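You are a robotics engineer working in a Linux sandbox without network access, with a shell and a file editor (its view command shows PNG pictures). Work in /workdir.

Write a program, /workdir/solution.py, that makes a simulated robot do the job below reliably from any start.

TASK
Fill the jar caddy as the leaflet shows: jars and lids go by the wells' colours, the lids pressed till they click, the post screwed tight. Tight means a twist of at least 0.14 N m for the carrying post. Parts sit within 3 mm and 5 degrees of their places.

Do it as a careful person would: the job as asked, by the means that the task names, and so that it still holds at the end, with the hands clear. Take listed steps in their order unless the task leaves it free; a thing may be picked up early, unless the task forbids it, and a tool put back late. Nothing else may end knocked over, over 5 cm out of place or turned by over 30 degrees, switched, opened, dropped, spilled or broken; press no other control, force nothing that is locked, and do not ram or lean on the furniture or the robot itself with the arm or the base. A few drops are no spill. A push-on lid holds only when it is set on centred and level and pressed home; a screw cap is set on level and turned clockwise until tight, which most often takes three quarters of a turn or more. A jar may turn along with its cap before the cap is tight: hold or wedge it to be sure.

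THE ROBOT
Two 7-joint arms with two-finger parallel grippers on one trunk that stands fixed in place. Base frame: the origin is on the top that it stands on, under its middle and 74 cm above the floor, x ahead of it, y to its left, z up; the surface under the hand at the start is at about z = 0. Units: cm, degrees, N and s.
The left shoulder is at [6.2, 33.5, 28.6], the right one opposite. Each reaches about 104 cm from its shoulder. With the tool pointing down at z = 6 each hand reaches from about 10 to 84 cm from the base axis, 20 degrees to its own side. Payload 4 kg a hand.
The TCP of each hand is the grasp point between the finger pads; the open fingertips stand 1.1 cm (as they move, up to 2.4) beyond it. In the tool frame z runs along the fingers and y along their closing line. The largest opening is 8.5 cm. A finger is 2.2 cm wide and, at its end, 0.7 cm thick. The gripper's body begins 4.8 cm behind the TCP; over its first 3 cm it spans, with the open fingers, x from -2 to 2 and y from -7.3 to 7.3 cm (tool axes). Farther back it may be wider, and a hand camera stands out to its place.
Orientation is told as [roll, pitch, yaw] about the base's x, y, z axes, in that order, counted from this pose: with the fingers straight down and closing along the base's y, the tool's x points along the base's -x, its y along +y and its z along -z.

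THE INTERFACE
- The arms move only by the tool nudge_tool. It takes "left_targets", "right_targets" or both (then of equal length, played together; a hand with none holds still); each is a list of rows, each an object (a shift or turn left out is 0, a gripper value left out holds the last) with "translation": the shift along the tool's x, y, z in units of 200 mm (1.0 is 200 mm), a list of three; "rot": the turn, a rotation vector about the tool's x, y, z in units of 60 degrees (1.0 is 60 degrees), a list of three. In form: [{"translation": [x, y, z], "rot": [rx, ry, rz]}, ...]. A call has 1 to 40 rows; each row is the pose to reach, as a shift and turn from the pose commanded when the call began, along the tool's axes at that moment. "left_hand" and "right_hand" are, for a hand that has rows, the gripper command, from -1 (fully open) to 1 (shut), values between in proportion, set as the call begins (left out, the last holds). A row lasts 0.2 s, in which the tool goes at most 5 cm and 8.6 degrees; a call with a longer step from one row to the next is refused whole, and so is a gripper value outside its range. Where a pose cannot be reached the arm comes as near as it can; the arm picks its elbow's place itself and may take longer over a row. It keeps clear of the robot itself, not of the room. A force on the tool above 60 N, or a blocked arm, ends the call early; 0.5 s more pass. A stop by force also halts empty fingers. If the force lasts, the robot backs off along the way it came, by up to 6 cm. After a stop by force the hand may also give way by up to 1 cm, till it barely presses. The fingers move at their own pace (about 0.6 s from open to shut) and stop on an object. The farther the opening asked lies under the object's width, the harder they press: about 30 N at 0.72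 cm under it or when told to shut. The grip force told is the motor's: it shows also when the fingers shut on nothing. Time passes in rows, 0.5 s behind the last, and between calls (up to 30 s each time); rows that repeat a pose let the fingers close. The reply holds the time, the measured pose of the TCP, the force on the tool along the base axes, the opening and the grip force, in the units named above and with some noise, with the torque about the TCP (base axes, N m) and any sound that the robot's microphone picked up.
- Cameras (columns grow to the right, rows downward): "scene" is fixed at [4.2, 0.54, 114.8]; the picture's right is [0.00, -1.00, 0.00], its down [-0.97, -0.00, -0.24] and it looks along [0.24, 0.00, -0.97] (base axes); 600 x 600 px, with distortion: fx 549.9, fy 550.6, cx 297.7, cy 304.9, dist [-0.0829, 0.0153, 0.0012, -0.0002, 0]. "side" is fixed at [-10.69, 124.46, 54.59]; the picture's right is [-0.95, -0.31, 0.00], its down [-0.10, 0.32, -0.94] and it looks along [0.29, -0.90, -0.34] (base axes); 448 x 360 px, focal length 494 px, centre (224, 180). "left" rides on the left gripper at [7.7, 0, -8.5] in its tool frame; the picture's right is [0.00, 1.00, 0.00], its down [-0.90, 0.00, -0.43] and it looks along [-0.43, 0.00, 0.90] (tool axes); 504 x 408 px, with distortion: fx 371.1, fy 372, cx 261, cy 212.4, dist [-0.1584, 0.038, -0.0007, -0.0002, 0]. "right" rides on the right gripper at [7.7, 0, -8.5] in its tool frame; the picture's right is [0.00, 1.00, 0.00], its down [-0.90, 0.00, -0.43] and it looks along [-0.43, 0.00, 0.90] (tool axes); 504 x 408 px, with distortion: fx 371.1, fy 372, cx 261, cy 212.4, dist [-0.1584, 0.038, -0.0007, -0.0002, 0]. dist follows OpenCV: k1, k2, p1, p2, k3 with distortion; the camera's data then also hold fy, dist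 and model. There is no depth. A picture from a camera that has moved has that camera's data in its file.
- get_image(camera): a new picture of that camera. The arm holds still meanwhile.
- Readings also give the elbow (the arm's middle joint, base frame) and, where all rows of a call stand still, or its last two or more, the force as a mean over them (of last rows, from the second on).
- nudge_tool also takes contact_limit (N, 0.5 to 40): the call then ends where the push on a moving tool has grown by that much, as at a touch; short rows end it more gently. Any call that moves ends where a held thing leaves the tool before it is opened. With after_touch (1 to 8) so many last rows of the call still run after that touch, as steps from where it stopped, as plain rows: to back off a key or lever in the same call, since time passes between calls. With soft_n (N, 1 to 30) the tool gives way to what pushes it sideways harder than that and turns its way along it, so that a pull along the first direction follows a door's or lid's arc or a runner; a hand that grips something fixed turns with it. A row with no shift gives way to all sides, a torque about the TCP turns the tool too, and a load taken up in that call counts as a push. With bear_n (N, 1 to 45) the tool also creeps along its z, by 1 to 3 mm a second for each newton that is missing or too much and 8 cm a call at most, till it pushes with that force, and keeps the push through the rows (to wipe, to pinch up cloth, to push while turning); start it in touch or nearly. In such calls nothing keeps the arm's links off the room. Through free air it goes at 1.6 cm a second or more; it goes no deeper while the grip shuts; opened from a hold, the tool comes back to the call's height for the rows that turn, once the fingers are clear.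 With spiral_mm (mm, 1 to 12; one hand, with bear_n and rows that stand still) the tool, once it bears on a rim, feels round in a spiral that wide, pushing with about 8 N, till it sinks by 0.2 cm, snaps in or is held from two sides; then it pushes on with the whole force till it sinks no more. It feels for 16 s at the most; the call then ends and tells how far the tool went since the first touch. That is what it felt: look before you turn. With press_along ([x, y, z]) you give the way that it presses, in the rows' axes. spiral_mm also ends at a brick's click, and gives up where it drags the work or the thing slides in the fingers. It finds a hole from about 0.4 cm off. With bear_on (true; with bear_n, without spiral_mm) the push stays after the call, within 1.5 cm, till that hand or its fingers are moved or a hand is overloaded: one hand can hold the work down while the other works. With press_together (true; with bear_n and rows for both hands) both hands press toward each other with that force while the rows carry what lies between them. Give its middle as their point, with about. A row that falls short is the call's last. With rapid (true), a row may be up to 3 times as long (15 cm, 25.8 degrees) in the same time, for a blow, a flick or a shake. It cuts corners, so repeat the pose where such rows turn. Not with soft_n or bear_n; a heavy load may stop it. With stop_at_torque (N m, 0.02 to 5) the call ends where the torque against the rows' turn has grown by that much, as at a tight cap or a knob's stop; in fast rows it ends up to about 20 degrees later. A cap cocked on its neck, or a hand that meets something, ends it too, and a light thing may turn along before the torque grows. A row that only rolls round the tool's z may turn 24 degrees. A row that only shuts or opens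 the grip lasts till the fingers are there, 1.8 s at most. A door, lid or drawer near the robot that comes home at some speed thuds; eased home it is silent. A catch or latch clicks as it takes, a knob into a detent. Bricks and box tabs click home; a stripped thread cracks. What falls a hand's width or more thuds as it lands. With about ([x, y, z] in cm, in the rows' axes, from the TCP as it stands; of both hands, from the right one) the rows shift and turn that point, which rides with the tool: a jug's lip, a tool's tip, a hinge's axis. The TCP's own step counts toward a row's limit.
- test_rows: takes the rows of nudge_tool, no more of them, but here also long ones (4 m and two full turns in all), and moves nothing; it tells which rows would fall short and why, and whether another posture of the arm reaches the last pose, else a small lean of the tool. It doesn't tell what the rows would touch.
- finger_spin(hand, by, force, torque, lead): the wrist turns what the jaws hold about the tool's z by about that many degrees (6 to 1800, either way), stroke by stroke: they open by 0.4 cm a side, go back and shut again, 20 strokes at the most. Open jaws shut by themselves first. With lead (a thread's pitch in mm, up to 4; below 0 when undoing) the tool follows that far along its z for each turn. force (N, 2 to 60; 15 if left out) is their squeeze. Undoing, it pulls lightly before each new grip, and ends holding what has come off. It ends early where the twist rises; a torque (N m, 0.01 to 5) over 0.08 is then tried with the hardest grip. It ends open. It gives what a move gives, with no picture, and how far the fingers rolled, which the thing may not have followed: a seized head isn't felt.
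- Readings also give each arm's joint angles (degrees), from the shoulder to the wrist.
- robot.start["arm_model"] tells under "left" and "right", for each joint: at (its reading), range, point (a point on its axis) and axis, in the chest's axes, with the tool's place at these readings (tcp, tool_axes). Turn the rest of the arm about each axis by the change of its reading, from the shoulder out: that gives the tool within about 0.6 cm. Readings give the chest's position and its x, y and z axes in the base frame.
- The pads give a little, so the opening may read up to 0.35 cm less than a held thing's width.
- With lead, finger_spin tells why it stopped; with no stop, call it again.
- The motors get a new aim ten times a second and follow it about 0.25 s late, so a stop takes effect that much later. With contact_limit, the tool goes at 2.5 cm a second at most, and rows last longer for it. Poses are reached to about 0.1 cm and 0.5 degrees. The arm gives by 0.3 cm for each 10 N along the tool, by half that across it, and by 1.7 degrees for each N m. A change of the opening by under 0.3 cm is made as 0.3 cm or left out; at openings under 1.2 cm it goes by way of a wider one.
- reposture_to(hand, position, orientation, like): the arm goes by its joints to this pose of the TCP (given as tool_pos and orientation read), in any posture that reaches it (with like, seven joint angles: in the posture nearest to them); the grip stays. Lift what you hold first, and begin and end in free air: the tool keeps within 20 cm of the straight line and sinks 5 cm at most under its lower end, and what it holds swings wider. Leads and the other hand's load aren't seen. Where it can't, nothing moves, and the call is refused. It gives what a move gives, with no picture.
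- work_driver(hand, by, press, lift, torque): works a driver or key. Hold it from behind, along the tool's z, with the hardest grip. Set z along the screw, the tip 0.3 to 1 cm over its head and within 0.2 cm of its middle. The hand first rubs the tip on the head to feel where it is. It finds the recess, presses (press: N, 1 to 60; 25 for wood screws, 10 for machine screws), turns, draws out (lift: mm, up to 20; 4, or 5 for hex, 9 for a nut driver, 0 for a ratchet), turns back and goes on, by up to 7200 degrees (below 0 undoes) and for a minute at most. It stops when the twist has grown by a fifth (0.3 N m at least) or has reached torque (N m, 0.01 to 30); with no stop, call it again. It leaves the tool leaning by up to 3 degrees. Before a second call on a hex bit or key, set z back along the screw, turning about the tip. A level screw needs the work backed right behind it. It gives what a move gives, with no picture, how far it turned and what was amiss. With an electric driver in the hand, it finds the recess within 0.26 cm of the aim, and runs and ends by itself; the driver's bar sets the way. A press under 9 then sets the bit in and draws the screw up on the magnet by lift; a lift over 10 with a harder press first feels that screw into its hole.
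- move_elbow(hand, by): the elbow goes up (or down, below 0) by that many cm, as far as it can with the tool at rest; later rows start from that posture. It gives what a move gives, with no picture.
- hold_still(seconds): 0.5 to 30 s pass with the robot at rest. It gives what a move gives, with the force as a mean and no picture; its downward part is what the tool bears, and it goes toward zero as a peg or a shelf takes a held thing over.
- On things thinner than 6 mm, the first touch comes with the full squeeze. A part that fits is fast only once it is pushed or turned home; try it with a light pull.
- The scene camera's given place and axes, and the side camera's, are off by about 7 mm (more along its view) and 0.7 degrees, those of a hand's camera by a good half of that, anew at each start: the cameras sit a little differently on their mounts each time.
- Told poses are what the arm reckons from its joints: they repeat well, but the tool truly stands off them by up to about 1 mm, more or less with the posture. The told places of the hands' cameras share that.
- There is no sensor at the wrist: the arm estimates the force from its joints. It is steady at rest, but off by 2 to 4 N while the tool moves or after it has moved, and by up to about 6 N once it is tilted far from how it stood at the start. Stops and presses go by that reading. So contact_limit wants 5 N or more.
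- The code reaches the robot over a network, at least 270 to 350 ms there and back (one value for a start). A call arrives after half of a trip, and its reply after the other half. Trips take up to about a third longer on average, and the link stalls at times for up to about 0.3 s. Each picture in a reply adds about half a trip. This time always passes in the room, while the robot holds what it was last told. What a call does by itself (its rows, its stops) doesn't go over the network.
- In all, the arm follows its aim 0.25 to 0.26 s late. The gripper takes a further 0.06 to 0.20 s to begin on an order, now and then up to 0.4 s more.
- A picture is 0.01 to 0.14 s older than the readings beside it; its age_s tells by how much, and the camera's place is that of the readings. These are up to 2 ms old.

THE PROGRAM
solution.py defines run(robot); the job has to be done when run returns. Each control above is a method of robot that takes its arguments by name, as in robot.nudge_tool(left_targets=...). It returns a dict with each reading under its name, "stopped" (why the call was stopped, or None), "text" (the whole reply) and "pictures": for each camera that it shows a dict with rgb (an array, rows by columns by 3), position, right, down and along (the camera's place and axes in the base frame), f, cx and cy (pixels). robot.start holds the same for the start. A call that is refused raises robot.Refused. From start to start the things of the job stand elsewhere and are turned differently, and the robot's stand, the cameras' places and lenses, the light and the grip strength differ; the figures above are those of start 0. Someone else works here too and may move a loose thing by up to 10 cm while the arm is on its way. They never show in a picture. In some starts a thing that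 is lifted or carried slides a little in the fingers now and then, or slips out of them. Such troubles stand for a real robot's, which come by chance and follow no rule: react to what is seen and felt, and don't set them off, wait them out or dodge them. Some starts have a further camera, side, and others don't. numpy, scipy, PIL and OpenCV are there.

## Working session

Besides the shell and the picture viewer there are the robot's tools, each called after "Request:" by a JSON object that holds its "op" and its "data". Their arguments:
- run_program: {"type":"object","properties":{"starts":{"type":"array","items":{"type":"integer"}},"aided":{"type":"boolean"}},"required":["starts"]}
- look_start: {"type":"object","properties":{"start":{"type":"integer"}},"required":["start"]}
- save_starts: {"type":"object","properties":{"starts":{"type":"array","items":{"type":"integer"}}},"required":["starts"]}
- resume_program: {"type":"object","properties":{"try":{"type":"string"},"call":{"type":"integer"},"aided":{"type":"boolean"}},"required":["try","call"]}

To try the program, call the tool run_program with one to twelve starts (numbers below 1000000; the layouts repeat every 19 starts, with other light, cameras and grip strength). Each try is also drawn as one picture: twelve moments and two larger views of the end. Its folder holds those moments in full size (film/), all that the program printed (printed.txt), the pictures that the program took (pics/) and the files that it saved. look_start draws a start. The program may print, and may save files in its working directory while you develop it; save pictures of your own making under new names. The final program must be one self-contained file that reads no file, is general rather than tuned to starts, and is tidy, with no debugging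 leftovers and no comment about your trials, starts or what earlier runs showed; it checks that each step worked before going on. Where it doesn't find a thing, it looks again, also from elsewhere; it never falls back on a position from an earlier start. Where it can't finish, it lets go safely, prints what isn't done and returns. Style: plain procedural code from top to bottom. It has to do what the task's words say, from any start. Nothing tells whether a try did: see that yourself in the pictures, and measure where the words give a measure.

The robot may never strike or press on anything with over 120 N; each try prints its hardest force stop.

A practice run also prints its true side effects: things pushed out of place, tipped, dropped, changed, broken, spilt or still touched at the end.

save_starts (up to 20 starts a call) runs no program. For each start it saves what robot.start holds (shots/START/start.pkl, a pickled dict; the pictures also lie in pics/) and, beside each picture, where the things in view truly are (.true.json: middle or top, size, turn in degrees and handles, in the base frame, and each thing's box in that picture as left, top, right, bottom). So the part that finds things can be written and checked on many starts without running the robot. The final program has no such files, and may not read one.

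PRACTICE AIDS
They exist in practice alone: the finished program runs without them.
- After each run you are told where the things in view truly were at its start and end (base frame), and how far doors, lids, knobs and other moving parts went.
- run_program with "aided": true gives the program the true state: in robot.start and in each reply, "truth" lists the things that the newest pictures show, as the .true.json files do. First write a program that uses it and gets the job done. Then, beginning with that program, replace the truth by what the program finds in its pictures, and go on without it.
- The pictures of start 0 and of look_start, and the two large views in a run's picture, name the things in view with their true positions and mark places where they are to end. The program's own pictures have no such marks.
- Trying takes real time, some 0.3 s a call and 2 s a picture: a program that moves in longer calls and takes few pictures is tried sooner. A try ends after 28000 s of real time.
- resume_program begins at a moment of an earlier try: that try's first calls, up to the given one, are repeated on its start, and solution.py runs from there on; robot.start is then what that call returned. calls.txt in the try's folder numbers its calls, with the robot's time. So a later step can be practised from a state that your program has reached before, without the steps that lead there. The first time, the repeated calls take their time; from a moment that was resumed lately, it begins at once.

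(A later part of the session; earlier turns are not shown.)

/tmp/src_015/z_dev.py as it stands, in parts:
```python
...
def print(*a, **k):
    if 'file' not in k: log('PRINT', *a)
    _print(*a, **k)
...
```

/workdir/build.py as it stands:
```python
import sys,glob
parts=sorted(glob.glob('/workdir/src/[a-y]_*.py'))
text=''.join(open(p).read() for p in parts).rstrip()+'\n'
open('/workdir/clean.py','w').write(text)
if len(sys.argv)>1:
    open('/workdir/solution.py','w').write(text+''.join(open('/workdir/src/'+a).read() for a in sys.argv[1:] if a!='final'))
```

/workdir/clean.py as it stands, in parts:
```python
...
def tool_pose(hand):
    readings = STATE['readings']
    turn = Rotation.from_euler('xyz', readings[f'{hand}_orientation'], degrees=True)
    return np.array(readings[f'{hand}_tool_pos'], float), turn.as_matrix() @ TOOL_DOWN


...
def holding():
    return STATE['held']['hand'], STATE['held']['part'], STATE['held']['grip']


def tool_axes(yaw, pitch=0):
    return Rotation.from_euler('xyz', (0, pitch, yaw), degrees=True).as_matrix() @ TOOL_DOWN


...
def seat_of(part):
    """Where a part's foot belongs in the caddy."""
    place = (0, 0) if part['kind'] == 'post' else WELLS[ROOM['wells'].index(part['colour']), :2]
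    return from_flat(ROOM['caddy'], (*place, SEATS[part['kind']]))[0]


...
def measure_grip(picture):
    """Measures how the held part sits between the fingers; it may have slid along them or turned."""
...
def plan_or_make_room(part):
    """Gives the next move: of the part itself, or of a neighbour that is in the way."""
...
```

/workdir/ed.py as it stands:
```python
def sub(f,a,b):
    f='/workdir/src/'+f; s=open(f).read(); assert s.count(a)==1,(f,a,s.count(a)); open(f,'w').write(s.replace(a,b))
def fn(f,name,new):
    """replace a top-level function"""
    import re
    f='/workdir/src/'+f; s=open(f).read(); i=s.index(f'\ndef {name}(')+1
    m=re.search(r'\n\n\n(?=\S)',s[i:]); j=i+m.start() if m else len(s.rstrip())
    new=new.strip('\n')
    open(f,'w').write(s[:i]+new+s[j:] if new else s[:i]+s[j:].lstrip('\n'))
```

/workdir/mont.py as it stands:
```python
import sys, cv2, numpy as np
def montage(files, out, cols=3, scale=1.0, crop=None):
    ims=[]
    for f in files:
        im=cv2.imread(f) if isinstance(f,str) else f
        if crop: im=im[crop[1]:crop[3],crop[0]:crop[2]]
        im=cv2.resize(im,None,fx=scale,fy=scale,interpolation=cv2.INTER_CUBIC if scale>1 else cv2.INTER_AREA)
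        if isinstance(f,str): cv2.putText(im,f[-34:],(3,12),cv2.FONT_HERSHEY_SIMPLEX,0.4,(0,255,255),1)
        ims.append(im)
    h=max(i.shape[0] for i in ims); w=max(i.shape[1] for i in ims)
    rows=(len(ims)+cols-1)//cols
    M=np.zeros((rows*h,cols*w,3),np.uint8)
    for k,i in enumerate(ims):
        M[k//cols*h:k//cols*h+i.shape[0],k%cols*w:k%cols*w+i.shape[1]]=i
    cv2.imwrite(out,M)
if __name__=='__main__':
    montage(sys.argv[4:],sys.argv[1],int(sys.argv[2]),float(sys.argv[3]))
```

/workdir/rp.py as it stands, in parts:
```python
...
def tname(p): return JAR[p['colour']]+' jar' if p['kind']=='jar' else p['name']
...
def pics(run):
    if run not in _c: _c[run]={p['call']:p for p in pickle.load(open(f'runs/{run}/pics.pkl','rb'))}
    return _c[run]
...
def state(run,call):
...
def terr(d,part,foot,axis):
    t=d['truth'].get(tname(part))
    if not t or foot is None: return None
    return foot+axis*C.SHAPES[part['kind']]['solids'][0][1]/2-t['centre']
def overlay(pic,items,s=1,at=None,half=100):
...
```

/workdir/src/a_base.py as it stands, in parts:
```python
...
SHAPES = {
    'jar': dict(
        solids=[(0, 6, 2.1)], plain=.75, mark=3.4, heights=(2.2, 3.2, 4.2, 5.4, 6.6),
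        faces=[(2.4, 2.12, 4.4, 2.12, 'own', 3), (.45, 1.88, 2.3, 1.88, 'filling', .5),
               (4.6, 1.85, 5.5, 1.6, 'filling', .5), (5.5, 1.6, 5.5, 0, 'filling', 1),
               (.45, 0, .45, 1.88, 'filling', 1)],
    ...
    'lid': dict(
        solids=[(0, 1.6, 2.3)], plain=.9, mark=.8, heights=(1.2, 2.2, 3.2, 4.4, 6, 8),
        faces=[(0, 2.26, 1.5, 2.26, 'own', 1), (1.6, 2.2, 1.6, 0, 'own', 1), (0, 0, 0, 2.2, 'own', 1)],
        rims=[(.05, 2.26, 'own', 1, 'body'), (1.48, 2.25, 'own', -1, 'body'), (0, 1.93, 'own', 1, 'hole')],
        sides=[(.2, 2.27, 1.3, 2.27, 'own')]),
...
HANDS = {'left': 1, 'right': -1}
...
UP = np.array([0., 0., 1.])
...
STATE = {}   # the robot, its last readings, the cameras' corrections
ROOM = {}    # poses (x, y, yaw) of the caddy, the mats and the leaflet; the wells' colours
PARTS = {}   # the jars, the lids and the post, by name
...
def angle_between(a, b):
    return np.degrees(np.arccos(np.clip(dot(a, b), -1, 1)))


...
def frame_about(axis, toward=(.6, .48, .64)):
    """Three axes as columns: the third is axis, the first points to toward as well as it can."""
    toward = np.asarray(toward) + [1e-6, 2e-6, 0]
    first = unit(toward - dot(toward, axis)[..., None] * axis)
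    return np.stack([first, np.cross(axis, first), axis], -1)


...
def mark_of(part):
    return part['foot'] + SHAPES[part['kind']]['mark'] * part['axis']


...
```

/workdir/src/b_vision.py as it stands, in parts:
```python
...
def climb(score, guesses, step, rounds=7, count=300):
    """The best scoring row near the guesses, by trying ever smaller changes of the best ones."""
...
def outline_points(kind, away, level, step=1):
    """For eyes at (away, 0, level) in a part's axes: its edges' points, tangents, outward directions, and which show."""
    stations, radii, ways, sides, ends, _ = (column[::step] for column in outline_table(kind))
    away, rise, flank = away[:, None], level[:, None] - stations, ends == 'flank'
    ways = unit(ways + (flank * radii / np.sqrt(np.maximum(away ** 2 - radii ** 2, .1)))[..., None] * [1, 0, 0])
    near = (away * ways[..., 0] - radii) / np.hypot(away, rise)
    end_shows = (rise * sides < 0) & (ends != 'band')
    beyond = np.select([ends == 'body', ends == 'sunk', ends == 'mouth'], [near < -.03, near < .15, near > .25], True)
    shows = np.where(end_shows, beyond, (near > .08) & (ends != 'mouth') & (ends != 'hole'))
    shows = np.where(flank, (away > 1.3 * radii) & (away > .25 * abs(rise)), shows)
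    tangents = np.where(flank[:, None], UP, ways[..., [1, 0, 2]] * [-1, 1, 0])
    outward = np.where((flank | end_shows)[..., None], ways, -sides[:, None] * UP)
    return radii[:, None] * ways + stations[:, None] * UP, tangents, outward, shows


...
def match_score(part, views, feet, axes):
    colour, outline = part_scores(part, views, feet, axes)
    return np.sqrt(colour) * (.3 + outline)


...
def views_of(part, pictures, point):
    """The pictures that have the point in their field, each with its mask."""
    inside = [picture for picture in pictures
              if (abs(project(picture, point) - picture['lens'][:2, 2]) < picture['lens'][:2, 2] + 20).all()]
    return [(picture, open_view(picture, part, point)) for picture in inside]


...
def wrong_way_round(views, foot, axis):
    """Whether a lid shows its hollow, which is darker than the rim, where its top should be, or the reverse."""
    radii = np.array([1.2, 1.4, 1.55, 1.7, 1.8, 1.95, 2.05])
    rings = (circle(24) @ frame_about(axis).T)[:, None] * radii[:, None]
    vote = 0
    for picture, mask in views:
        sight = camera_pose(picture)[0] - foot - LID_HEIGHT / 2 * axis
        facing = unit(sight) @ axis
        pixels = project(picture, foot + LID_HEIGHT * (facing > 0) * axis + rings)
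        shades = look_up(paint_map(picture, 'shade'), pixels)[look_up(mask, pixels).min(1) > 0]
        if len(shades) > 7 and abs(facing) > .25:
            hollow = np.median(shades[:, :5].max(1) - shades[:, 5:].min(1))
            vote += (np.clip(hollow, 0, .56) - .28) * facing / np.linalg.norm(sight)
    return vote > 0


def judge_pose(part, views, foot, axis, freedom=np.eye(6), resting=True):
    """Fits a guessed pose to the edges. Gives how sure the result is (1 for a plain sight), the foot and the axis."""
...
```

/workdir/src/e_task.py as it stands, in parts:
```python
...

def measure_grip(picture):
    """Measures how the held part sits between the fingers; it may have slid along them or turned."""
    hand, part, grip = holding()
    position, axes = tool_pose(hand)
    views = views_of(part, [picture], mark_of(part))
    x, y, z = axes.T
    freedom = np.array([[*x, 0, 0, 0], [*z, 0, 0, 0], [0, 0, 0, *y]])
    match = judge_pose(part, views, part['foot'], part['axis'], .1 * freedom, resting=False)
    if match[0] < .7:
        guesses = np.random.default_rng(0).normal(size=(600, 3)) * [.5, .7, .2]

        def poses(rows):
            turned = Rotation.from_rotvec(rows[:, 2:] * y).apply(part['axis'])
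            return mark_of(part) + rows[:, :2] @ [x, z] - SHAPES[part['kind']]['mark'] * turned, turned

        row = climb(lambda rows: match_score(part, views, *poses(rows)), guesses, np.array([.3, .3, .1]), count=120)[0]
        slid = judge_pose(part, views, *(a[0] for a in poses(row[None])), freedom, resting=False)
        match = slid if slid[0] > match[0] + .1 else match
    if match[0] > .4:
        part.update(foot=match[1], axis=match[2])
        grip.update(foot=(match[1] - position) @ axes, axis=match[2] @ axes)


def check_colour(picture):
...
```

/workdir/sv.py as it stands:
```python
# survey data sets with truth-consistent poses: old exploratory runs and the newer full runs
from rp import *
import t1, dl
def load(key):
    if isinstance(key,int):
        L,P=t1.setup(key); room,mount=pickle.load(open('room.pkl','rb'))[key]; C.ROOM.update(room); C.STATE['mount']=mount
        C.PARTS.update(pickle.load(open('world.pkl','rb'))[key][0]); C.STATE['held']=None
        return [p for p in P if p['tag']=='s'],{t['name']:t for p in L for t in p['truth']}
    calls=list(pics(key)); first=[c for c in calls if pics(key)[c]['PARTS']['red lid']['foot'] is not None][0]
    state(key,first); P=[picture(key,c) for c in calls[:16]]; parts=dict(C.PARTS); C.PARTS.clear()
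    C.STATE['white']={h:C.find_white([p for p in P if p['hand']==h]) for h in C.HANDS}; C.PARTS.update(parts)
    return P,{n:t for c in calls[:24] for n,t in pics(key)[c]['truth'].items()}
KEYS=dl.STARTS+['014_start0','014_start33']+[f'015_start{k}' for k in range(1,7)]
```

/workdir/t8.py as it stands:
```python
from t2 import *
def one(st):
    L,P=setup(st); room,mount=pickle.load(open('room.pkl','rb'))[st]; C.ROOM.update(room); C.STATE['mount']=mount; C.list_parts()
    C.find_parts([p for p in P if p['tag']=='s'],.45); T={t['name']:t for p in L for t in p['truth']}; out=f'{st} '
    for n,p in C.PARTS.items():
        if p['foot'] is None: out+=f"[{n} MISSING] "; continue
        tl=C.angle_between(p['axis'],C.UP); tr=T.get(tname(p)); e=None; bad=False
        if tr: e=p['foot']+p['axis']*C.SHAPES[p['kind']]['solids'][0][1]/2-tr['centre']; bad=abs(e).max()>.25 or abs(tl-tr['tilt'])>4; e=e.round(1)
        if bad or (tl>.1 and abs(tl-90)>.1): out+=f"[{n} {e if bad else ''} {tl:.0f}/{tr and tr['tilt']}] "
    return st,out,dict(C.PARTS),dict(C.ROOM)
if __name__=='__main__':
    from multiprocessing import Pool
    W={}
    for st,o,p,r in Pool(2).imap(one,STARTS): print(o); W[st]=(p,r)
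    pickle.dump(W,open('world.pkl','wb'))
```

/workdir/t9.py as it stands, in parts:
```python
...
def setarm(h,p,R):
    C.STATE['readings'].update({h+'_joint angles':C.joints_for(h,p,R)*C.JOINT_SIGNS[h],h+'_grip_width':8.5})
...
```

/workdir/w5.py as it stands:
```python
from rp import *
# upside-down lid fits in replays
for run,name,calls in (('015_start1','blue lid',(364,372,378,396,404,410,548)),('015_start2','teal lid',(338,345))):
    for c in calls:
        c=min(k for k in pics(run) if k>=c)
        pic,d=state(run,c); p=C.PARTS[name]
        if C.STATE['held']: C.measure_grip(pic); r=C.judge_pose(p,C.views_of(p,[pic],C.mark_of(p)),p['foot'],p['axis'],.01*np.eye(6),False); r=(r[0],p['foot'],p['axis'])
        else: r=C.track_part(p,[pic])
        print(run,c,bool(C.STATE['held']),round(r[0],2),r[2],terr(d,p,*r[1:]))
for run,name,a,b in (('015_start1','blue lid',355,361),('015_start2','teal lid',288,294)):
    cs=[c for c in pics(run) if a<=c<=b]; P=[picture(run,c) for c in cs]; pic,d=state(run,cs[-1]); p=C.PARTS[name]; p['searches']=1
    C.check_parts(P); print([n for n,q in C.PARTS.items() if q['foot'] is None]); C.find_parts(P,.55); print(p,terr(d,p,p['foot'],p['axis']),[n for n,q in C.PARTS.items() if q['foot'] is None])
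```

```bash
cd /workdir; export OMP_NUM_THREADS=1 OPENBLAS_NUM_THREADS=1; cat > w6.py <<'E'
from rp import *
ims=[]
for run,c in (('014_start0',106),('014_start0',191),('014_start0',220),('014_start33',64),('014_start0',355),('014_start33',233)):
    pic,d=state(run,c); p=C.STATE['held']['part']; C.measure_grip(pic); T=d['truth'][tname(p)]; t=np.array(T['centre']); print(T,p['foot'],d['pose'][0])
    ims.append(cv2.resize(overlay(pic,[(p,p['foot'],p['axis']),(p,t-T['size'][2]/2*C.UP,C.UP)],2,t,125),(400,400)))
montage(ims,'v/a.png',3,1)
E
python w6.py; grep -n -A12 "PLAN green jar" runs/014_start0/log.txt | head -24 | cut -c1-160
```

```text
{'name': 'pistachio jar', 'centre': [32.7, 2.4, 14.6], 'size': [4.2, 4.2, 6.0], 'yaw': 108.0, 'tilt': 3, 'foot_top_z': [11.5, 17.8]} [33.05  2.43 12.37] [32.72  2.43 16.97]
{'name': 'pepper jar', 'centre': [30.4, -5.5, 14.7], 'size': [4.2, 4.2, 6.0], 'yaw': -121.0, 'tilt': 4, 'foot_top_z': [11.6, 17.8]} [30.55 -5.54 12.36] [30.73 -5.55 17.01]
{'name': 'pepper jar', 'centre': [30.6, -5.6, 14.7], 'size': [4.2, 4.2, 6.0], 'yaw': -121.0, 'tilt': 3, 'foot_top_z': [11.6, 17.9]} [30.78 -5.54 12.25] [30.79 -5.54 16.97]
{'name': 'chilli jar', 'centre': [38.7, 2.2, 14.7], 'size': [4.2, 4.2, 6.0], 'yaw': 94.0, 'tilt': 2, 'foot_top_z': [11.6, 17.8]} [38.79  2.26 12.15] [38.57  2.11 16.95]
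{'name': 'blue lid', 'centre': [27.9, -14.4, 15.0], 'size': [4.6, 4.6, 1.6], 'yaw': -51.0, 'tilt': 0, 'foot_top_z': [14.2, 15.8]} [ 28.   -14.39  14.16] [ 28.5  -14.66  16.93]
{'name': 'green lid', 'centre': [40.3, 15.0, 15.1], 'size': [4.6, 4.6, 1.6], 'yaw': -93.0, 'tilt': 0, 'foot_top_z': [14.2, 15.9]} [40.29 14.97 14.3 ] [40.08 14.8  17.02]
17:96 254.4 PLAN green jar left 0 final from [43.21 27.64  0.8 ] [0. 0. 1.] room 1.7/6.4 1.1
18-99 262.2   track green jar 1.02 [ 0.03 -0.06  0.72] err [-0.1   0.07  0.71] tilt 3/0
19-106 277.9   grip 0.81 [ 0.43 -0.   -0.11] 1.8 w 4.16 err [0.35 0.04 0.88] tilt 2/3
20-106 277.9   caddy 0.93 [-0.02  0.04  0.02]
21-108 281.8   feel 2.66 True [0.2, 2.0, 1.5]
22-111 284.4   grip 0.85 [ 0.03  0.   -0.03] 0.4 w 4.16 err [0.34 0.03 0.85] tilt 2/2
23-111 284.4   caddy 0.93 [ 0.01 -0.    0.01]
24-113 288.3   feel 2.67 True [-0.5, 0.6, 0.2]
25-116 290.8   grip 0.88 [ 0.03  0.   -0.03] 0.4 w 4.16 err [0.39 0.01 0.9 ] tilt 1/2
26-116 290.8   caddy 0.93 [ 0.01 -0.01 -0.01]
27-118 294.5   feel 2.71 True [1.5, 3.2, 1.2]
28-118 294.5 PRINT the green jar didn't go in
29-121 297.9   grip 0.88 [-0.08  0.    0.06] 0.8 w 4.16 err [0.33 0.24 0.82] tilt 1/0
--
31:125 306.2 PLAN green jar left 0 final from [36.96 18.61  0.8 ] [0. 0. 1.] room 1.8/6.4 1.1
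32-128 309.5   track green jar 0.91 [-0.28 -0.11  0.  ] err [-0.02  0.1   0.  ] tilt 0/0
33-135 321.0   grip 0.95 [0.08 0.   0.04] 0.5 w 4.16 err [ 0.03 -0.06  0.05] tilt 1/0
34-135 321.0   caddy 0.93 [ 0.02 -0.04  0.01]
35-137 328.8   feel 0.08 True [0.3, 2.5, 2.4]
36-139 332.3 PLAN teal jar left 0 final from [40.4  33.85  0.8 ] [0. 0. 1.] room 3.5/6.4 1.2
37-142 337.7   track teal jar 0.79 [-0.09 -0.01  0.  ] err [-0.09  0.03  0.  ] tilt 0/0
38-149 350.6   grip 0.95 [ 0.16 -0.    0.03] 0.0 w 4.12 err [ 0.02 -0.04  0.04] tilt 0/0
39-149 350.6   caddy 0.92 [-0.02  0.01  0.02]
40-151 358.6   feel 0.03 True [1.0, 2.5, 1.2]
```

View /workdir/v/a.png

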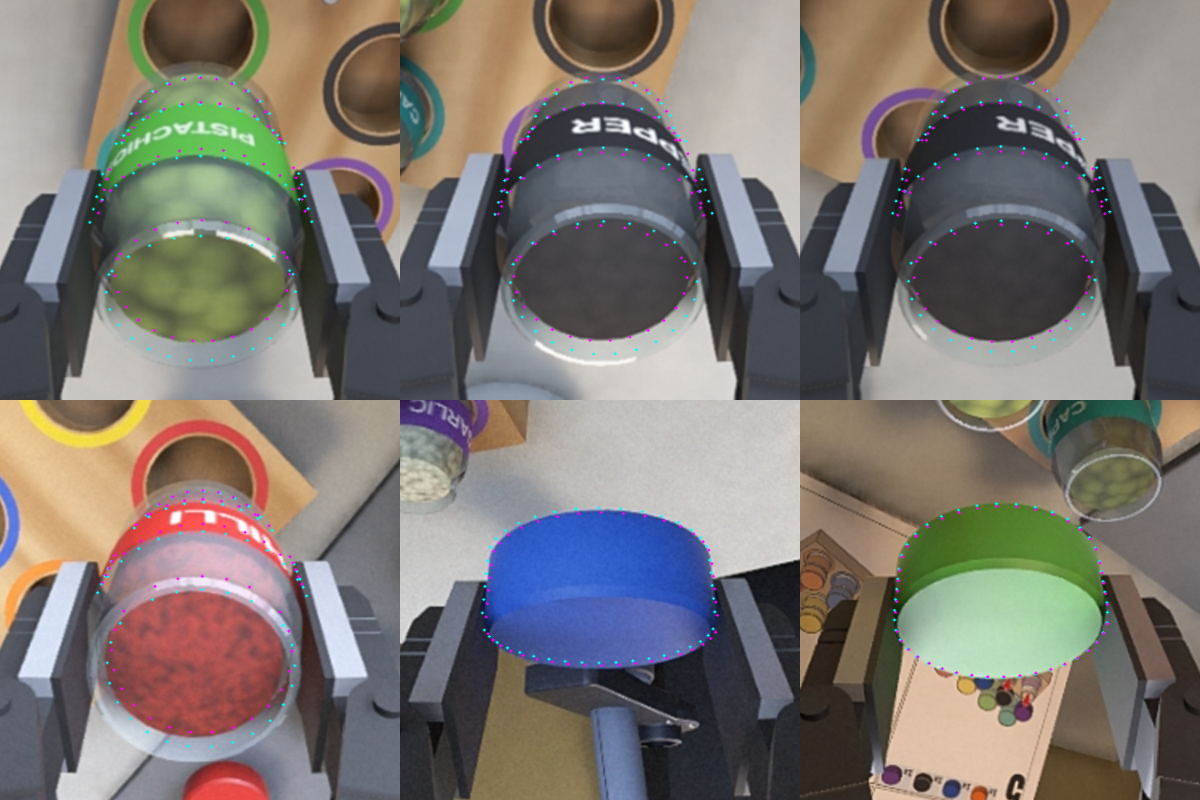

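```bash
cd /workdir; export OMP_NUM_THREADS=1 OPENBLAS_NUM_THREADS=1; cat > w7.py <<'E'
from rp import *
def mg(p,V,x,y,z,kx,kz,ky):
    F=np.array([[*(kx*x),0,0,0],[*(kz*z),0,0,0],[0,0,0,*(.1*y)],[*(ky*y),0,0,0]])
    m=C.judge_pose(p,V,p['foot'],p['axis'],F,False)
    if m[0]<.7:
        g=np.random.default_rng(0).normal(size=(600,3))*[.2,.7,.2]
        def poses(rows):
            t=C.Rotation.from_rotvec(rows[:,2:]*y).apply(p['axis']); return C.mark_of(p)+rows[:,:2]@[x,z]-C.SHAPES[p['kind']]['mark']*t,t
        row=C.climb(lambda r:C.match_score(p,V,*poses(r))-.15*r[:,0]**2,g,np.array([.1,.3,.1]),count=120)[0]
        s=C.judge_pose(p,V,*(a[0] for a in poses(row[None])),F,False)
        m=s if s[0]>m[0]+.1 else m
    return m
VAR=((.1,.1,0),(.1,.1,.1),(.04,.3,.1),(.02,.3,.05),(.02,.3,0)); PERT=((0,0),(.4,0),(.9,0),(.3,12))
def one(run):
    out=[]
    for c,d in list(pics(run).items()):
        if not d['held'] or d['held']['hand']!=d['hand'] or d['held']['part']['kind']=='post': continue
        if run=='015_start1' and c>350 or run=='015_start2' and c>280 or c%2: continue
        pic,d=state(run,c); p=C.STATE['held']['part']; t=d['truth'].get(tname(p))
        if not t: continue
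        x,y,z=d['pose'][1].T; V=C.views_of(p,[pic],C.mark_of(p)); f0,a0=p['foot'],p['axis']; E=[]
        for dz,an in PERT:
            R=C.Rotation.from_rotvec(np.radians(an)*y*(1 if c%4 else -1)); piv=f0+C.SHAPES[p['kind']]['mark']*a0
            p['foot']=piv+R.apply(f0-piv)+dz*C.UP; p['axis']=R.apply(a0); row=[]
            for v in VAR:
                s,f,a=mg(p,V,x,y,z,*v); row.append([*(terr(d,p,f,a)@d['pose'][1]),abs(C.angle_between(a,C.UP)-t['tilt']),s])
            E.append(row)
        out.append((p['kind'],np.array(E)))
    return out
if __name__=='__main__':
    from multiprocessing import Pool
    R=sum(Pool(2).map(one,[f'015_start{k}' for k in range(1,7)],1),[])
    for kind in ('jar','lid'):
        A=np.array([r[1] for r in R if r[0]==kind]); print(kind,len(A))
        for i,pe in enumerate(PERT):
            for k,v in enumerate(VAR): print(pe,v,'mean',A[:,i,k].mean(0)[[0,2,3,4]],'max',abs(A[:,i,k]).max(0)[[0,2,3]])
E
time python w7.py
```

```text
jar 36
(0, 0) (0.1, 0.1, 0) mean [ 0.05 -0.02  0.38  0.97] max [0.18 0.14 1.29]
(0, 0) (0.1, 0.1, 0.1) mean [ 0.04 -0.01  0.35  1.01] max [0.17 0.14 1.26]
(0, 0) (0.04, 0.3, 0.1) mean [ 0.04 -0.01  0.35  1.01] max [0.21 0.22 0.89]
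(0, 0) (0.02, 0.3, 0.05) mean [ 0.04 -0.02  0.37  1.  ] max [0.25 0.35 1.25]
(0, 0) (0.02, 0.3, 0) mean [ 0.04 -0.02  0.35  0.96] max [0.26 0.26 1.11]
(0.4, 0) (0.1, 0.1, 0) mean [ 0.13 -0.22  0.72  0.93] max [0.27 0.49 5.76]
(0.4, 0) (0.1, 0.1, 0.1) mean [ 0.12 -0.21  0.68  0.95] max [0.29 0.48 5.97]
(0.4, 0) (0.04, 0.3, 0.1) mean [ 0.03 -0.03  0.58  1.  ] max [0.14 0.55 6.07]
(0.4, 0) (0.02, 0.3, 0.05) mean [ 0.02 -0.01  0.52  0.99] max [0.18 0.55 5.96]
(0.4, 0) (0.02, 0.3, 0) mean [ 0.02 -0.02  0.52  0.96] max [0.19 0.55 5.88]
(0.9, 0) (0.1, 0.1, 0) mean [ 0.18 -0.34  1.18  0.92] max [0.5  0.92 8.77]
(0.9, 0) (0.1, 0.1, 0.1) mean [ 0.19 -0.39  1.36  0.94] max [0.5  0.91 8.73]
(0.9, 0) (0.04, 0.3, 0.1) mean [ 0.04 -0.11  1.07  0.95] max [0.41 0.74 8.63]
(0.9, 0) (0.02, 0.3, 0.05) mean [ 0.03 -0.07  0.9   0.96] max [0.41 0.71 8.72]
(0.9, 0) (0.02, 0.3, 0) mean [ 0.03 -0.05  0.99  0.94] max [0.42 0.74 8.41]
(0.3, 12) (0.1, 0.1, 0) mean [ 0.11 -0.14  4.7   0.86] max [ 0.29  0.69 13.04]
(0.3, 12) (0.1, 0.1, 0.1) mean [ 0.1  -0.16  4.63  0.89] max [ 0.29  0.69 12.44]
(0.3, 12) (0.04, 0.3, 0.1) mean [ 0.06 -0.08  5.29  0.88] max [ 0.22  0.71 13.46]
(0.3, 12) (0.02, 0.3, 0.05) mean [ 0.05 -0.05  4.58  0.89] max [ 0.22  0.69 13.21]
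(0.3, 12) (0.02, 0.3, 0) mean [ 0.06 -0.06  4.4   0.88] max [ 0.22  0.69 13.39]
lid 23
(0, 0) (0.1, 0.1, 0) mean [ 0.   -0.01  0.47  0.82] max [0.13 0.11 1.42]
(0, 0) (0.1, 0.1, 0.1) mean [ 0.   -0.01  0.47  0.83] max [0.13 0.1  1.43]
(0, 0) (0.04, 0.3, 0.1) mean [ 0.01 -0.02  0.49  0.83] max [0.16 0.2  1.24]
(0, 0) (0.02, 0.3, 0.05) mean [ 0.   -0.02  0.55  0.83] max [0.19 0.24 1.17]
(0, 0) (0.02, 0.3, 0) mean [ 0.   -0.02  0.52  0.82] max [0.19 0.24 1.17]
(0.4, 0) (0.1, 0.1, 0) mean [ 0.1  -0.17  8.61  0.81] max [  0.25   0.3  179.07]
(0.4, 0) (0.1, 0.1, 0.1) mean [ 0.09 -0.16  0.9   0.83] max [0.24 0.24 2.04]
(0.4, 0) (0.04, 0.3, 0.1) mean [-0.04  0.04  0.72  0.84] max [0.23 0.25 2.58]
(0.4, 0) (0.02, 0.3, 0.05) mean [-0.05  0.06  0.81  0.84] max [0.27 0.29 2.86]
(0.4, 0) (0.02, 0.3, 0) mean [-0.05  0.06  0.79  0.82] max [0.27 0.29 2.86]
(0.9, 0) (0.1, 0.1, 0) mean [-0.05  0.07  2.57  0.81] max [ 0.41  0.49 16.41]
(0.9, 0) (0.1, 0.1, 0.1) mean [-0.05  0.07  2.55  0.83] max [ 0.37  0.46 16.5 ]
(0.9, 0) (0.04, 0.3, 0.1) mean [-0.07  0.08  1.66  0.83] max [0.42 0.51 4.79]
(0.9, 0) (0.02, 0.3, 0.05) mean [-0.08  0.09  1.68  0.82] max [0.43 0.53 4.87]
(0.9, 0) (0.02, 0.3, 0) mean [-0.08  0.09  1.69  0.82] max [0.44 0.53 5.1 ]
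(0.3, 12) (0.1, 0.1, 0) mean [-0.02 -0.01 10.22  0.8 ] max [  0.27   0.39 169.82]
(0.3, 12) (0.1, 0.1, 0.1) mean [-0.01 -0.03 10.57  0.81] max [  0.24   0.37 170.21]
(0.3, 12) (0.04, 0.3, 0.1) mean [-0.05  0.07  4.78  0.81] max [ 0.26  0.28 11.57]
(0.3, 12) (0.02, 0.3, 0.05) mean [-0.06  0.1   4.75  0.81] max [ 0.2   0.28 11.6 ]
(0.3, 12) (0.02, 0.3, 0) mean [-0.06  0.09  4.59  0.8 ] max [ 0.2   0.27 11.6 ]
real	0m43.995s
user	1m21.950s
sys	0m0.369s
```

```bash
cd /workdir; export OMP_NUM_THREADS=1 OPENBLAS_NUM_THREADS=1; python - <<'E'
from ed import *
sub('b_vision.py',"vote += (np.clip(hollow, 0, .56) - .28) * facing / np.linalg.norm(sight)","""limit = .2 + 4 / np.linalg.norm(sight)
            vote += np.clip(hollow - limit, -.3, .3) * facing / np.linalg.norm(sight)""")
fn('e_task.py','measure_grip','''
def measure_grip(picture):
    """Measures how the held part sits between the fingers; it may have slid down or turned."""
    hand, part, grip = holding()
    position, axes = tool_pose(hand)
    views, closing = views_of(part, [picture], mark_of(part)), axes[:, 1]
    across, down, _ = frame_about(closing, np.cross(closing, UP)).T
    freedom = np.array([[*.04 * across, 0, 0, 0], [*.25 * down, 0, 0, 0], [*.1 * closing, 0, 0, 0], [0, 0, 0, *.1 * closing]])

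    def poses(rows):
        turned = Rotation.from_rotvec(rows[:, 2:] * closing).apply(part['axis'])
        return mark_of(part) + rows[:, :2] @ [across, down] - SHAPES[part['kind']]['mark'] * turned, turned

    guesses = np.random.default_rng(0).normal(size=(600, 3)) * [.2, .7, .25]
    slid = climb(lambda rows: match_score(part, views, *poses(rows)) - .15 * rows[:, 0] ** 2, guesses,
                 np.array([.1, .3, .1]), count=120)[0]
    starts = np.array([(0, 0, 0), slid, (0, slid[1], .18), (0, slid[1], -.18)])
    matches = [judge_pose(part, views, foot, axis, freedom, resting=False) for foot, axis in zip(*poses(starts))]
    sure, foot, axis = max(matches, key=lambda match: match[0] + .04 * (match is matches[0]))
    if sure > (.4 if foot is matches[0][1] else .55):
        grip.update(foot=(foot - position) @ axes * [1, 0, 1], axis=axis @ axes)
        part.update(foot=position + axes @ grip['foot'], axis=axis)
''')
E
python build.py; python - <<'E'
s=open('/workdir/w7.py').read()
a=s.index('def mg'); b=s.index('VAR=')
s=s[:a]+'''def mg(pic,p):
    f,a,g=p['foot'],p['axis'],dict(C.STATE['held']['grip'])
    pos,ax=C.tool_pose(pic['hand']); C.STATE['held']['grip'].update(foot=(f-pos)@ax,axis=a@ax)
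    C.measure_grip(pic); r=(1,p['foot'],p['axis']); p.update(foot=f,axis=a); return r
'''+s[b:].replace("VAR=((.1,.1,0),(.1,.1,.1),(.04,.3,.1),(.02,.3,.05),(.02,.3,0))","VAR=(0,)").replace("mg(p,V,x,y,z,*v)","mg(pic,p)").replace(" or c%2","").replace("(.3,12))","(.3,12),(.5,25))").replace("'max',","'p90',np.percentile(abs(A[:,i,k]),90,axis=0)[[0,2,3]],'max',")
open('/workdir/w8.py','w').write(s)
E
time python w8.py
```

```text
jar 50
(0, 0) 0 mean [ 0.04 -0.02  0.42  1.  ] p90 [0.12 0.11 0.74] max [0.22 0.21 1.84]
(0.4, 0) 0 mean [ 0.04 -0.02  0.46  1.  ] p90 [0.12 0.1  0.84] max [0.22 0.26 2.  ]
(0.9, 0) 0 mean [0.03 0.01 0.74 1.  ] p90 [0.12 0.13 1.75] max [0.14 0.24 2.5 ]
(0.3, 12) 0 mean [ 0.03 -0.03  0.87  1.  ] p90 [0.12 0.11 0.98] max [ 0.22  0.7  13.43]
(0.5, 25) 0 mean [ 0.03 -0.03  1.94  1.  ] p90 [0.12 0.16 0.99] max [ 0.25  0.85 25.2 ]
lid 44
(0, 0) 0 mean [ 0.01 -0.01  0.7   1.  ] p90 [0.13 0.12 0.92] max [0.15 0.24 9.68]
(0.4, 0) 0 mean [ 0.02 -0.02  1.01  1.  ] p90 [0.14 0.13 1.24] max [0.15 0.25 9.66]
(0.9, 0) 0 mean [-0.02  0.05  2.28  1.  ] p90 [0.14 0.16 8.89] max [0.26 0.26 9.72]
(0.3, 12) 0 mean [-0.02  0.04  2.15  1.  ] p90 [0.12 0.2  5.68] max [ 0.23  0.25 11.53]
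(0.5, 25) 0 mean [-0.03  0.05  3.07  1.  ] p90 [ 0.14  0.18 11.96] max [ 0.21  0.35 14.7 ]
real	0m53.470s
user	1m42.567s
sys	0m0.647s
```

```bash
cd /workdir; export OMP_NUM_THREADS=1 OPENBLAS_NUM_THREADS=1; python - <<'E'
from ed import *
sub('a_base.py',"(1.48, 2.25, 'own', -1, 'body'), (0, 1.93, 'own', 1, 'hole')],","(1.48, 2.25, 'own', -1, 'body'), (1.6, 2.12, 'own', -1, 'mouth'),\n              (0, 1.93, 'own', 1, 'hole')],")
sub('e_task.py',"match[0] + .04 * (match","match[0] + .07 * (match")
E
python build.py; python w8.py | tail -6; python u7.py | grep lid | cut -c1-100; python w5.py | cut -c1-150
```

```text
lid 44
(0, 0) 0 mean [ 0.02 -0.01  0.59  1.  ] p90 [0.12 0.09 1.08] max [0.14 0.15 1.77]
(0.4, 0) 0 mean [ 0.03 -0.02  0.62  1.  ] p90 [0.14 0.1  1.05] max [0.21 0.14 1.99]
(0.9, 0) 0 mean [-0.01  0.05  2.35  1.  ] p90 [0.14 0.18 7.79] max [ 0.21  0.32 10.63]
(0.3, 12) 0 mean [-0.03  0.07  1.96  1.  ] p90 [0.13 0.21 6.94] max [ 0.24  0.37 10.51]
(0.5, 25) 0 mean [-0.06  0.11  4.49  1.  ] p90 [ 0.18  0.35 13.23] max [ 0.25  0.53 34.37]
red lid     agree [0.704 0.891] col [0.909 0.921] outl [0.582 0.72 ] sure [0.756 0.888 0.946] | red 
yellow lid  agree [0.66  0.799] col [0.767 0.87 ] outl [0.683 0.782] sure [0.671 0.782 0.815] | yell
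green lid   agree [0.634 0.899] col [0.827 0.913] outl [0.599 0.68 ] sure [0.671 0.876 0.962] | gree
teal lid    agree [0.659 0.832] col [0.903 0.94 ] outl [0.612 0.694] sure [0.698 0.826 0.894] | teal
orange lid  agree [0.678 0.822] col [0.711 0.871] outl [0.665 0.764] sure [0.635 0.798 0.847] | oran
blue lid    agree [0.759 0.877] col [0.859 0.936] outl [0.604 0.696] sure [0.782 0.897 0.947] | blue
black lid   agree [0.77 0.9 ] col [0.935 0.957] outl [0.578 0.65 ] sure [0.838 0.928 0.978] | black 
purple lid  agree [0.629 0.815] col [0.645 0.894] outl [0.545 0.658] sure [0.63  0.77  0.853] | purp
015_start1 365 False 0.93 [ 0.  0. -1.] None
015_start1 372 True 0.82 [ 0.    0.01 -1.  ] [ 0.11 -0.05  0.06]
015_start1 378 True 0.75 [ 0.    0.01 -1.  ] [ 0.05 -0.09  0.05]
015_start1 396 True 0.71 [-0.04 -0.14 -0.99] [-0.11 -0.44  0.69]
015_start1 410 True 0.91 [ 0.    0.02 -1.  ] [ 0.11 -0.    0.04]
015_start1 410 True 0.91 [ 0.    0.02 -1.  ] [ 0.11 -0.    0.04]
015_start1 548 True 0.71 [-0.   -0.01 -1.  ] [-0.02 -0.17  0.24]
015_start2 338 False 0.67 [-0.1   0.01 -0.99] [-0.   -0.03 -0.05]
015_start2 345 True 0.91 [ 0.06 -0.06 -1.  ] [-0.09  0.06 -0.06]
['blue lid']
{'name': 'blue lid', 'kind': 'lid', 'colour': 'blue', 'foot': array([ 16.46, -13.97,   1.6 ]), 'axis': array([ 0.,  0., -1.]), 'placed': False, 'fast'
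['teal lid', 'purple lid']
{'name': 'teal lid', 'kind': 'lid', 'colour': 'teal', 'foot': array([ 46.42, -14.05,   3.89]), 'axis': array([-0.02,  0.01, -1.  ]), 'placed': False, 
```

```bash
cd /workdir; export OMP_NUM_THREADS=1 OPENBLAS_NUM_THREADS=1; sed -i "s/solids=\[(0, 1.6, 2.3)\], plain=.9,/solids=[(0, 1.6, 2.3)], plain=.85,/" src/a_base.py; python build.py; time python t8.py
```

```text
38 [yellow lid [0.  0.  0.1] 7/0] [blue lid [-0. -0. -0.] 9/0] [post  91/None] 
20 [red lid [0.  0.  0.3] 17/18] [green lid [0.  0.1 0.2] 7/0] [blue lid [-0.  -0.   0.2] 7/0] [post  81/None] 
21 [red jar  31/30] [yellow jar [0.3 0.  0. ] 0/0] [teal jar [ 0.3 -0.1  0. ] 0/0] [red lid [ 0.2 -0.1  0.2] 12/0] [green lid [0.1 0.  0.1] 7/0] [blue lid [ 0.3 -0.   0.2] 6/0] [black lid [ 0.1 -0.2  0.2] 7/0] [purple lid [ 0.  -0.3  0.2] 9/0] [post  86/None] 
22 [green lid [ 0.  -0.  -0.1] 6/12] [teal lid [ 0.  -0.1 -0. ] 16/20] [blue lid [-0. -0. -0.] 7/12] [post  86/None] 
23 [red lid [ 0.   0.  -0.1] 7/13] [green lid [-0.  -0.  -0.1] 12/16] [blue lid [-0.  -0.  -0.1] 8/0] [post  91/None] 
24 [red lid  16/20] [green lid [-0.  -0.  -0.1] 6/0] [blue lid [ 0.1 -0.  -0.1] 7/0] [post  86/None] 
25 [green lid [-0. -0. -0.] 7/0] [orange lid  7/None] [blue lid [ 0.  0. -0.] 7/0] [post  81/None] 
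26 [green lid [ 0.1  0.  -0.1] 6/13] [teal lid [-0.   0.1 -0. ] 12/18] [blue lid [ 0.   0.  -0.1] 7/13] [post  81/None] 
27 [green lid [-0.  -0.   0.1] 8/0] [teal lid [-0.1 -0.1 -0.1] 7/0] [post  86/None] 
28 [post  81/None] 
48 [red lid  11/13] [yellow lid [ 0.  -0.   0.1] 6/0] [green lid [ 0.  -0.  -0.1] 7/0] [blue lid [ 0.  -0.  -0.2] 13/20] [black lid [ 0.1 -0.  -0. ] 9/0] [post  86/None] 
30 [red lid  11/12] [green lid [-0.1 -0.  -0.3] 15/19] [orange lid  8/None] [blue lid [-0.1 -0.1 -0.4] 6/0] 
31 [yellow lid [ 0.  -0.1  0.2] 6/0] [green lid  12/14] [blue lid [ 0.1 -0.1  0.1] 10/0] [black lid [-0.  -0.1 -0.1] 9/0] [post  86/None] 
32 [green lid [-0.1  0.  -0.1] 5/12] [blue lid [ 0.  0. -0.] 9/0] [post  81/None] 
33 [red lid [-0.1  0.  -0. ] 7/0] [blue lid [ 0. -0.  0.] 6/0] [post  86/None] 
34 [post  81/None] 
35 [red lid  12/13] [green lid [0.1 0.  0. ] 7/0] [teal lid [-0. -0. -0.] 7/0] [blue lid [ 0. -0. -0.] 7/0] [post  86/None] 
36 [orange jar  14/13] [green lid [ 0.1  0.1 -0.1] 6/0] [post  86/None] 
37 [post  91/None] 
real	5m3.677s
user	9m47.316s
sys	0m1.934s
```

```bash
cd /workdir; export OMP_NUM_THREADS=1 OPENBLAS_NUM_THREADS=1; cat > t10.py <<'E'
from t9 import *
def one(st):
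    parts,room=pickle.load(open('world.pkl','rb'))[st]; C.PARTS.clear(); C.PARTS.update(parts); C.ROOM.update(room)
    C.STATE.update(readings={},shunned=[],held=None); out=f'{st} '; t=time.time(); rng=np.random.default_rng(st)
    for h,s in C.HANDS.items(): setarm(h,np.array([30.,55*s,32]),C.tool_axes(170*s))
    for p in C.PARTS.values():
        if p['kind']!='post' and rng.random()<.25 and p['axis'][2]>.99:
            L=C.SHAPES[p['kind']]['solids'][0][1]; p.update(foot=p['foot']+L*C.UP,axis=-C.UP); out+=f"[{p['name']}:"
            for k in range(6):
                try: m,pl=C.plan_or_make_room(p)
                except C.Trouble as e: out+=f'[[{e}]] '; break
                out+=f" {m['name'] if m is not p else ''}{pl['hand'][0]}{pl['grip']['lean']}{'F' if pl['final'] else 'U' if pl['axis'][2]>.9 else 'L'} {pl['pick']['room']:.1f}/{pl['put']['room']:.1f}"
                m.update(foot=pl['foot'],axis=pl['axis'],placed=pl['final'])
                if p['placed']: break
            else: out+='[[LOOP]] '
            out+='] '
        p.update(foot=C.seat_of(p),axis=C.UP,placed=True)
    return out+f'{time.time()-t:.0f}s'
if __name__=='__main__':
    from multiprocessing import Pool
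    for o in Pool(2).imap(one,[int(a) for a in sys.argv[1:]] or STARTS[:10]): print(o)
E
time python t10.py
```

```text
38 [blue jar: l130L 0.9/1.3 l50U 1.3/1.1 l0F 3.1/1.2] [green lid: r134L 1.1/2.7 r-46U 2.2/1.1 r0F 1.3/1.2] [teal lid: r134L 1.1/2.7 r-46U 2.2/1.1 r0F 1.3/1.2] 17s
20 [green jar: l-130L 1.5/1.3 l90L 2.5/2.6 l62U 1.5/4.0 l0F 4.9/1.2] [blue jar: l-130L 1.5/1.1 r62U 1.5/1.3 l0F 6.7/1.2] [black jar: l-130L 1.5/1.3 l90L 2.5/2.6 l62U 1.5/6.6 l0F 6.0/1.2] [blue lid: r134L 1.7/0.5 r58U 1.8/0.9 r-12F 1.1/2.1] [black lid: r134L 1.1/1.9 r58U 1.0/0.9 r0F 1.3/1.8] 28s
21 [teal jar: l-130L 1.5/1.3 l62U 1.3/5.9 l0F 4.9/1.2] [purple jar: r-130L 1.0/1.3 l-35F 1.4/1.0] [green lid: r134L 1.2/0.5 r90L 1.4/2.6 r58U 1.9/1.0 r0F 1.3/2.0] [blue lid: l-122L 1.6/2.7 r58U 1.7/0.7 r-12F 1.1/1.9] 16s
22 [yellow jar: l130L 1.5/1.3 r62U 1.2/1.4 l0F 2.6/1.2] [green jar: l-130L 0.3/1.3 r62U 1.2/1.4 l0F 2.6/1.1] [red lid: l-134L 1.1/2.7 l90L 4.5/2.8 l58U 2.5/1.1 l-12F 1.1/2.0] [black lid: r-134L 1.1/1.6 r58U 1.7/0.6 r0F 1.1/2.1] 18s
23 [green jar: l130L 0.9/0.9 l90L 2.5/2.6 l62U 1.5/2.4 l0F 3.6/1.2] [teal jar: l130L 1.5/1.3 l62U 0.5/5.1 l0F 2.7/1.2] [black jar: l130L 1.1/1.3 l50U 1.3/5.0 l0F 6.3/1.1] [purple jar: l130L 0.9/0.7 l50U 1.3/5.3 l-12F 4.2/1.4] [orange lid: r-134L 1.1/2.7 r46U 1.4/1.1 r-12F 1.1/1.7] 23s
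24 [purple jar: l130L 0.9/1.4 l90L 2.6/2.7 l62U 1.5/7.1 l-12F 4.2/1.3] [blue lid: l-134L 1.0/2.7 r46U 2.7/1.1 r0F 1.4/1.2] 12s
25 [red jar: l130L 1.3/1.3 r62U 0.8/1.7 l0F 3.0/1.2] [yellow jar: l130L 1.5/1.3 r62U 0.8/1.7 l0F 3.0/1.2] [green jar: l-130L 0.5/1.3 r62U 0.8/1.7 l0F 3.0/1.2] [orange jar: l130L 1.5/1.3 l-90L 2.5/2.6 l62U 0.7/2.2 l-12F 4.2/1.4] [blue jar: l130L 1.5/1.3 l50U 1.3/2.7 r0F 4.0/1.1] [red lid: l-122L 1.1/2.0 l58U 0.9/0.7 l0F 1.4/2.0] [yellow lid: r-134L 1.1/0.5 l58U 0.6/0.8 r0F 1.3/2.0] [black lid: r-134L 1.1/2.2 r58U 1.1/1.0 r0F 1.3/1.8] 31s
26 [yellow jar: l130L 0.9/1.3 r62U 1.4/2.0 r0F 2.5/1.2] [green jar: l-130L 1.5/1.3 r62U 1.4/1.4 l0F 2.4/1.2] [purple jar: l130L 1.4/1.3 l50U 1.3/5.6 l-12F 6.3/1.4] [yellow lid: r-122L 1.1/1.4 l-46U 0.6/1.0 r0F 1.3/2.0] [black lid: r-134L 1.1/2.4 r58U 2.4/1.1 r-12F 1.1/1.9] 18s
27 [green jar: l-130L 1.5/1.2 l-35F 1.4/0.9] [purple jar: l130L 0.9/1.3 l50U 1.3/6.9 l0F 7.2/1.2] [teal lid: r134L 0.9/1.7 r46U 1.4/1.1 r0F 1.3/1.2] 8s
28 [teal jar: l130L 1.5/1.3 l-90L 2.5/2.7 r-90L 2.4/2.7 l-50U 0.6/2.1 r12F 5.1/1.3] [blue lid: r134L 1.1/0.6 r-46U 2.0/1.1 r-12F 1.1/1.7] 10s
real	1m35.161s
user	2m59.033s
sys	0m0.139s
```

```bash
cd /workdir; export OMP_NUM_THREADS=1 OPENBLAS_NUM_THREADS=1; sed -i "s/solids=\[(0, 1.6, 2.3)\], plain=.85,/solids=[(0, 1.6, 2.3)], plain=.9,/; s/(1.6, 2.12, 'own', -1, 'mouth')/(1.6, 2.12, 'own', -1, 'bevel')/" src/a_base.py; python - <<'E'
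from ed import *
sub('b_vision.py',"""    beyond = np.select([ends == 'body', ends == 'sunk', ends == 'mouth'], [near < -.03, near < .15, near > .25], True)
    shows = np.where(end_shows, beyond, (near > .08) & (ends != 'mouth') & (ends != 'hole'))
""","""    from_end = np.select([ends == 'body', ends == 'sunk', ends == 'mouth', ends == 'bevel'],
                         [near < -.03, near < .15, near > .25, (near > .25) & (np.hypot(away, rise) < 17)], True)
    shows = np.where(end_shows, from_end, (near > .08) & ~np.isin(ends, ('mouth', 'bevel', 'hole')))
""")
E
python build.py; time python t8.py
```

```text
38 [post  91/None] 
20 [red lid [0.  0.  0.3] 16/18] [post  81/None] 
21 [red jar  31/30] [yellow jar [0.3 0.  0. ] 0/0] [teal jar [ 0.3 -0.1  0. ] 0/0] [red lid [ 0.2 -0.1  0.2] 10/0] [purple lid [ 0.2 -0.3  0. ] 0/0] [post  86/None] 
22 [green lid  11/12] [teal lid  18/20] [blue lid  10/12] [purple lid [-0.   0.   0.6] 20/0] [post  86/None] 
23 [red lid  13/13] [green lid  14/16] [post  91/None] 
24 [red lid  20/20] [post  86/None] 
25 [post  81/None] 
26 [green lid  10/13] [teal lid  17/18] [blue lid  12/13] [post  81/None] 
27 [post  86/None] 
28 [post  81/None] 
48 [red lid  13/13] [blue lid  19/20] [post  86/None] 
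30 [red lid  11/12] [green lid [-0.1 -0.1 -0.3] 18/19] 
31 [green lid  12/14] [post  86/None] 
32 [green lid  10/12] [post  81/None] 
33 [post  86/None] 
34 [post  81/None] 
35 [red lid  13/13] [post  86/None] 
36 [orange jar  14/13] [post  86/None] 
37 [post  91/None] 
real	4m57.716s
user	9m25.255s
sys	0m1.875s
```

```bash
cd /workdir; export OMP_NUM_THREADS=1 OPENBLAS_NUM_THREADS=1; cat > w6.py <<'E'
from sv import *
ims=[]
for key,n in ((22,'purple lid'),(21,'red lid')):
    P,T=load(key); p=C.PARTS[n]; V=C.views_of(p,P,C.mark_of(p)); t=np.array(T[n]['centre'])
    a=C.judge_pose(p,V,p['foot'],p['axis']); b=C.judge_pose(p,V,t-.8*C.UP,C.UP); c=C.judge_pose(p,V,t-.8*C.UP,C.UP,C.SLIDING); print(a,b,c,T[n],sep='\n')
    for pic,m in V[:5]: ims.append(cv2.resize(overlay(pic,[(p,*a[1:]),(p,*c[1:])],4,t,36),(240,240)))
montage(ims,'v/a.png',5,1)
E
python w6.py
```

```text
(np.float64(0.9839356196805147), array([ 43.541, -17.455,   1.458]), array([-0.084,  0.344,  0.935]))
(np.float64(0.8801408020735191), array([ 43.555, -17.212,   0.789]), array([-0.027, -0.031,  0.999]))
(np.float64(0.8697279647675218), array([ 43.525, -17.24 ,   0.8  ]), array([0., 0., 1.]))
{'name': 'purple lid', 'centre': [43.5, -17.2, 1.6], 'size': [4.6, 4.6, 1.6], 'yaw': -75.0, 'tilt': 0, 'foot_top_z': [0.8, 2.4]}
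(np.float64(0.7545977573622233), array([ 26.957, -10.626,   0.77 ]), array([ 0.052, -0.216,  0.975]))
(np.float64(0.7716543449304514), array([ 27.001, -10.651,   0.801]), array([ 0.01 , -0.189,  0.982]))
(np.float64(0.7763231608452308), array([ 27.022, -10.715,   0.8  ]), array([0., 0., 1.]))
{'name': 'red lid', 'centre': [27.0, -10.6, 1.6], 'size': [4.6, 4.6, 1.6], 'yaw': -168.0, 'tilt': 0, 'foot_top_z': [0.8, 2.4]}
```

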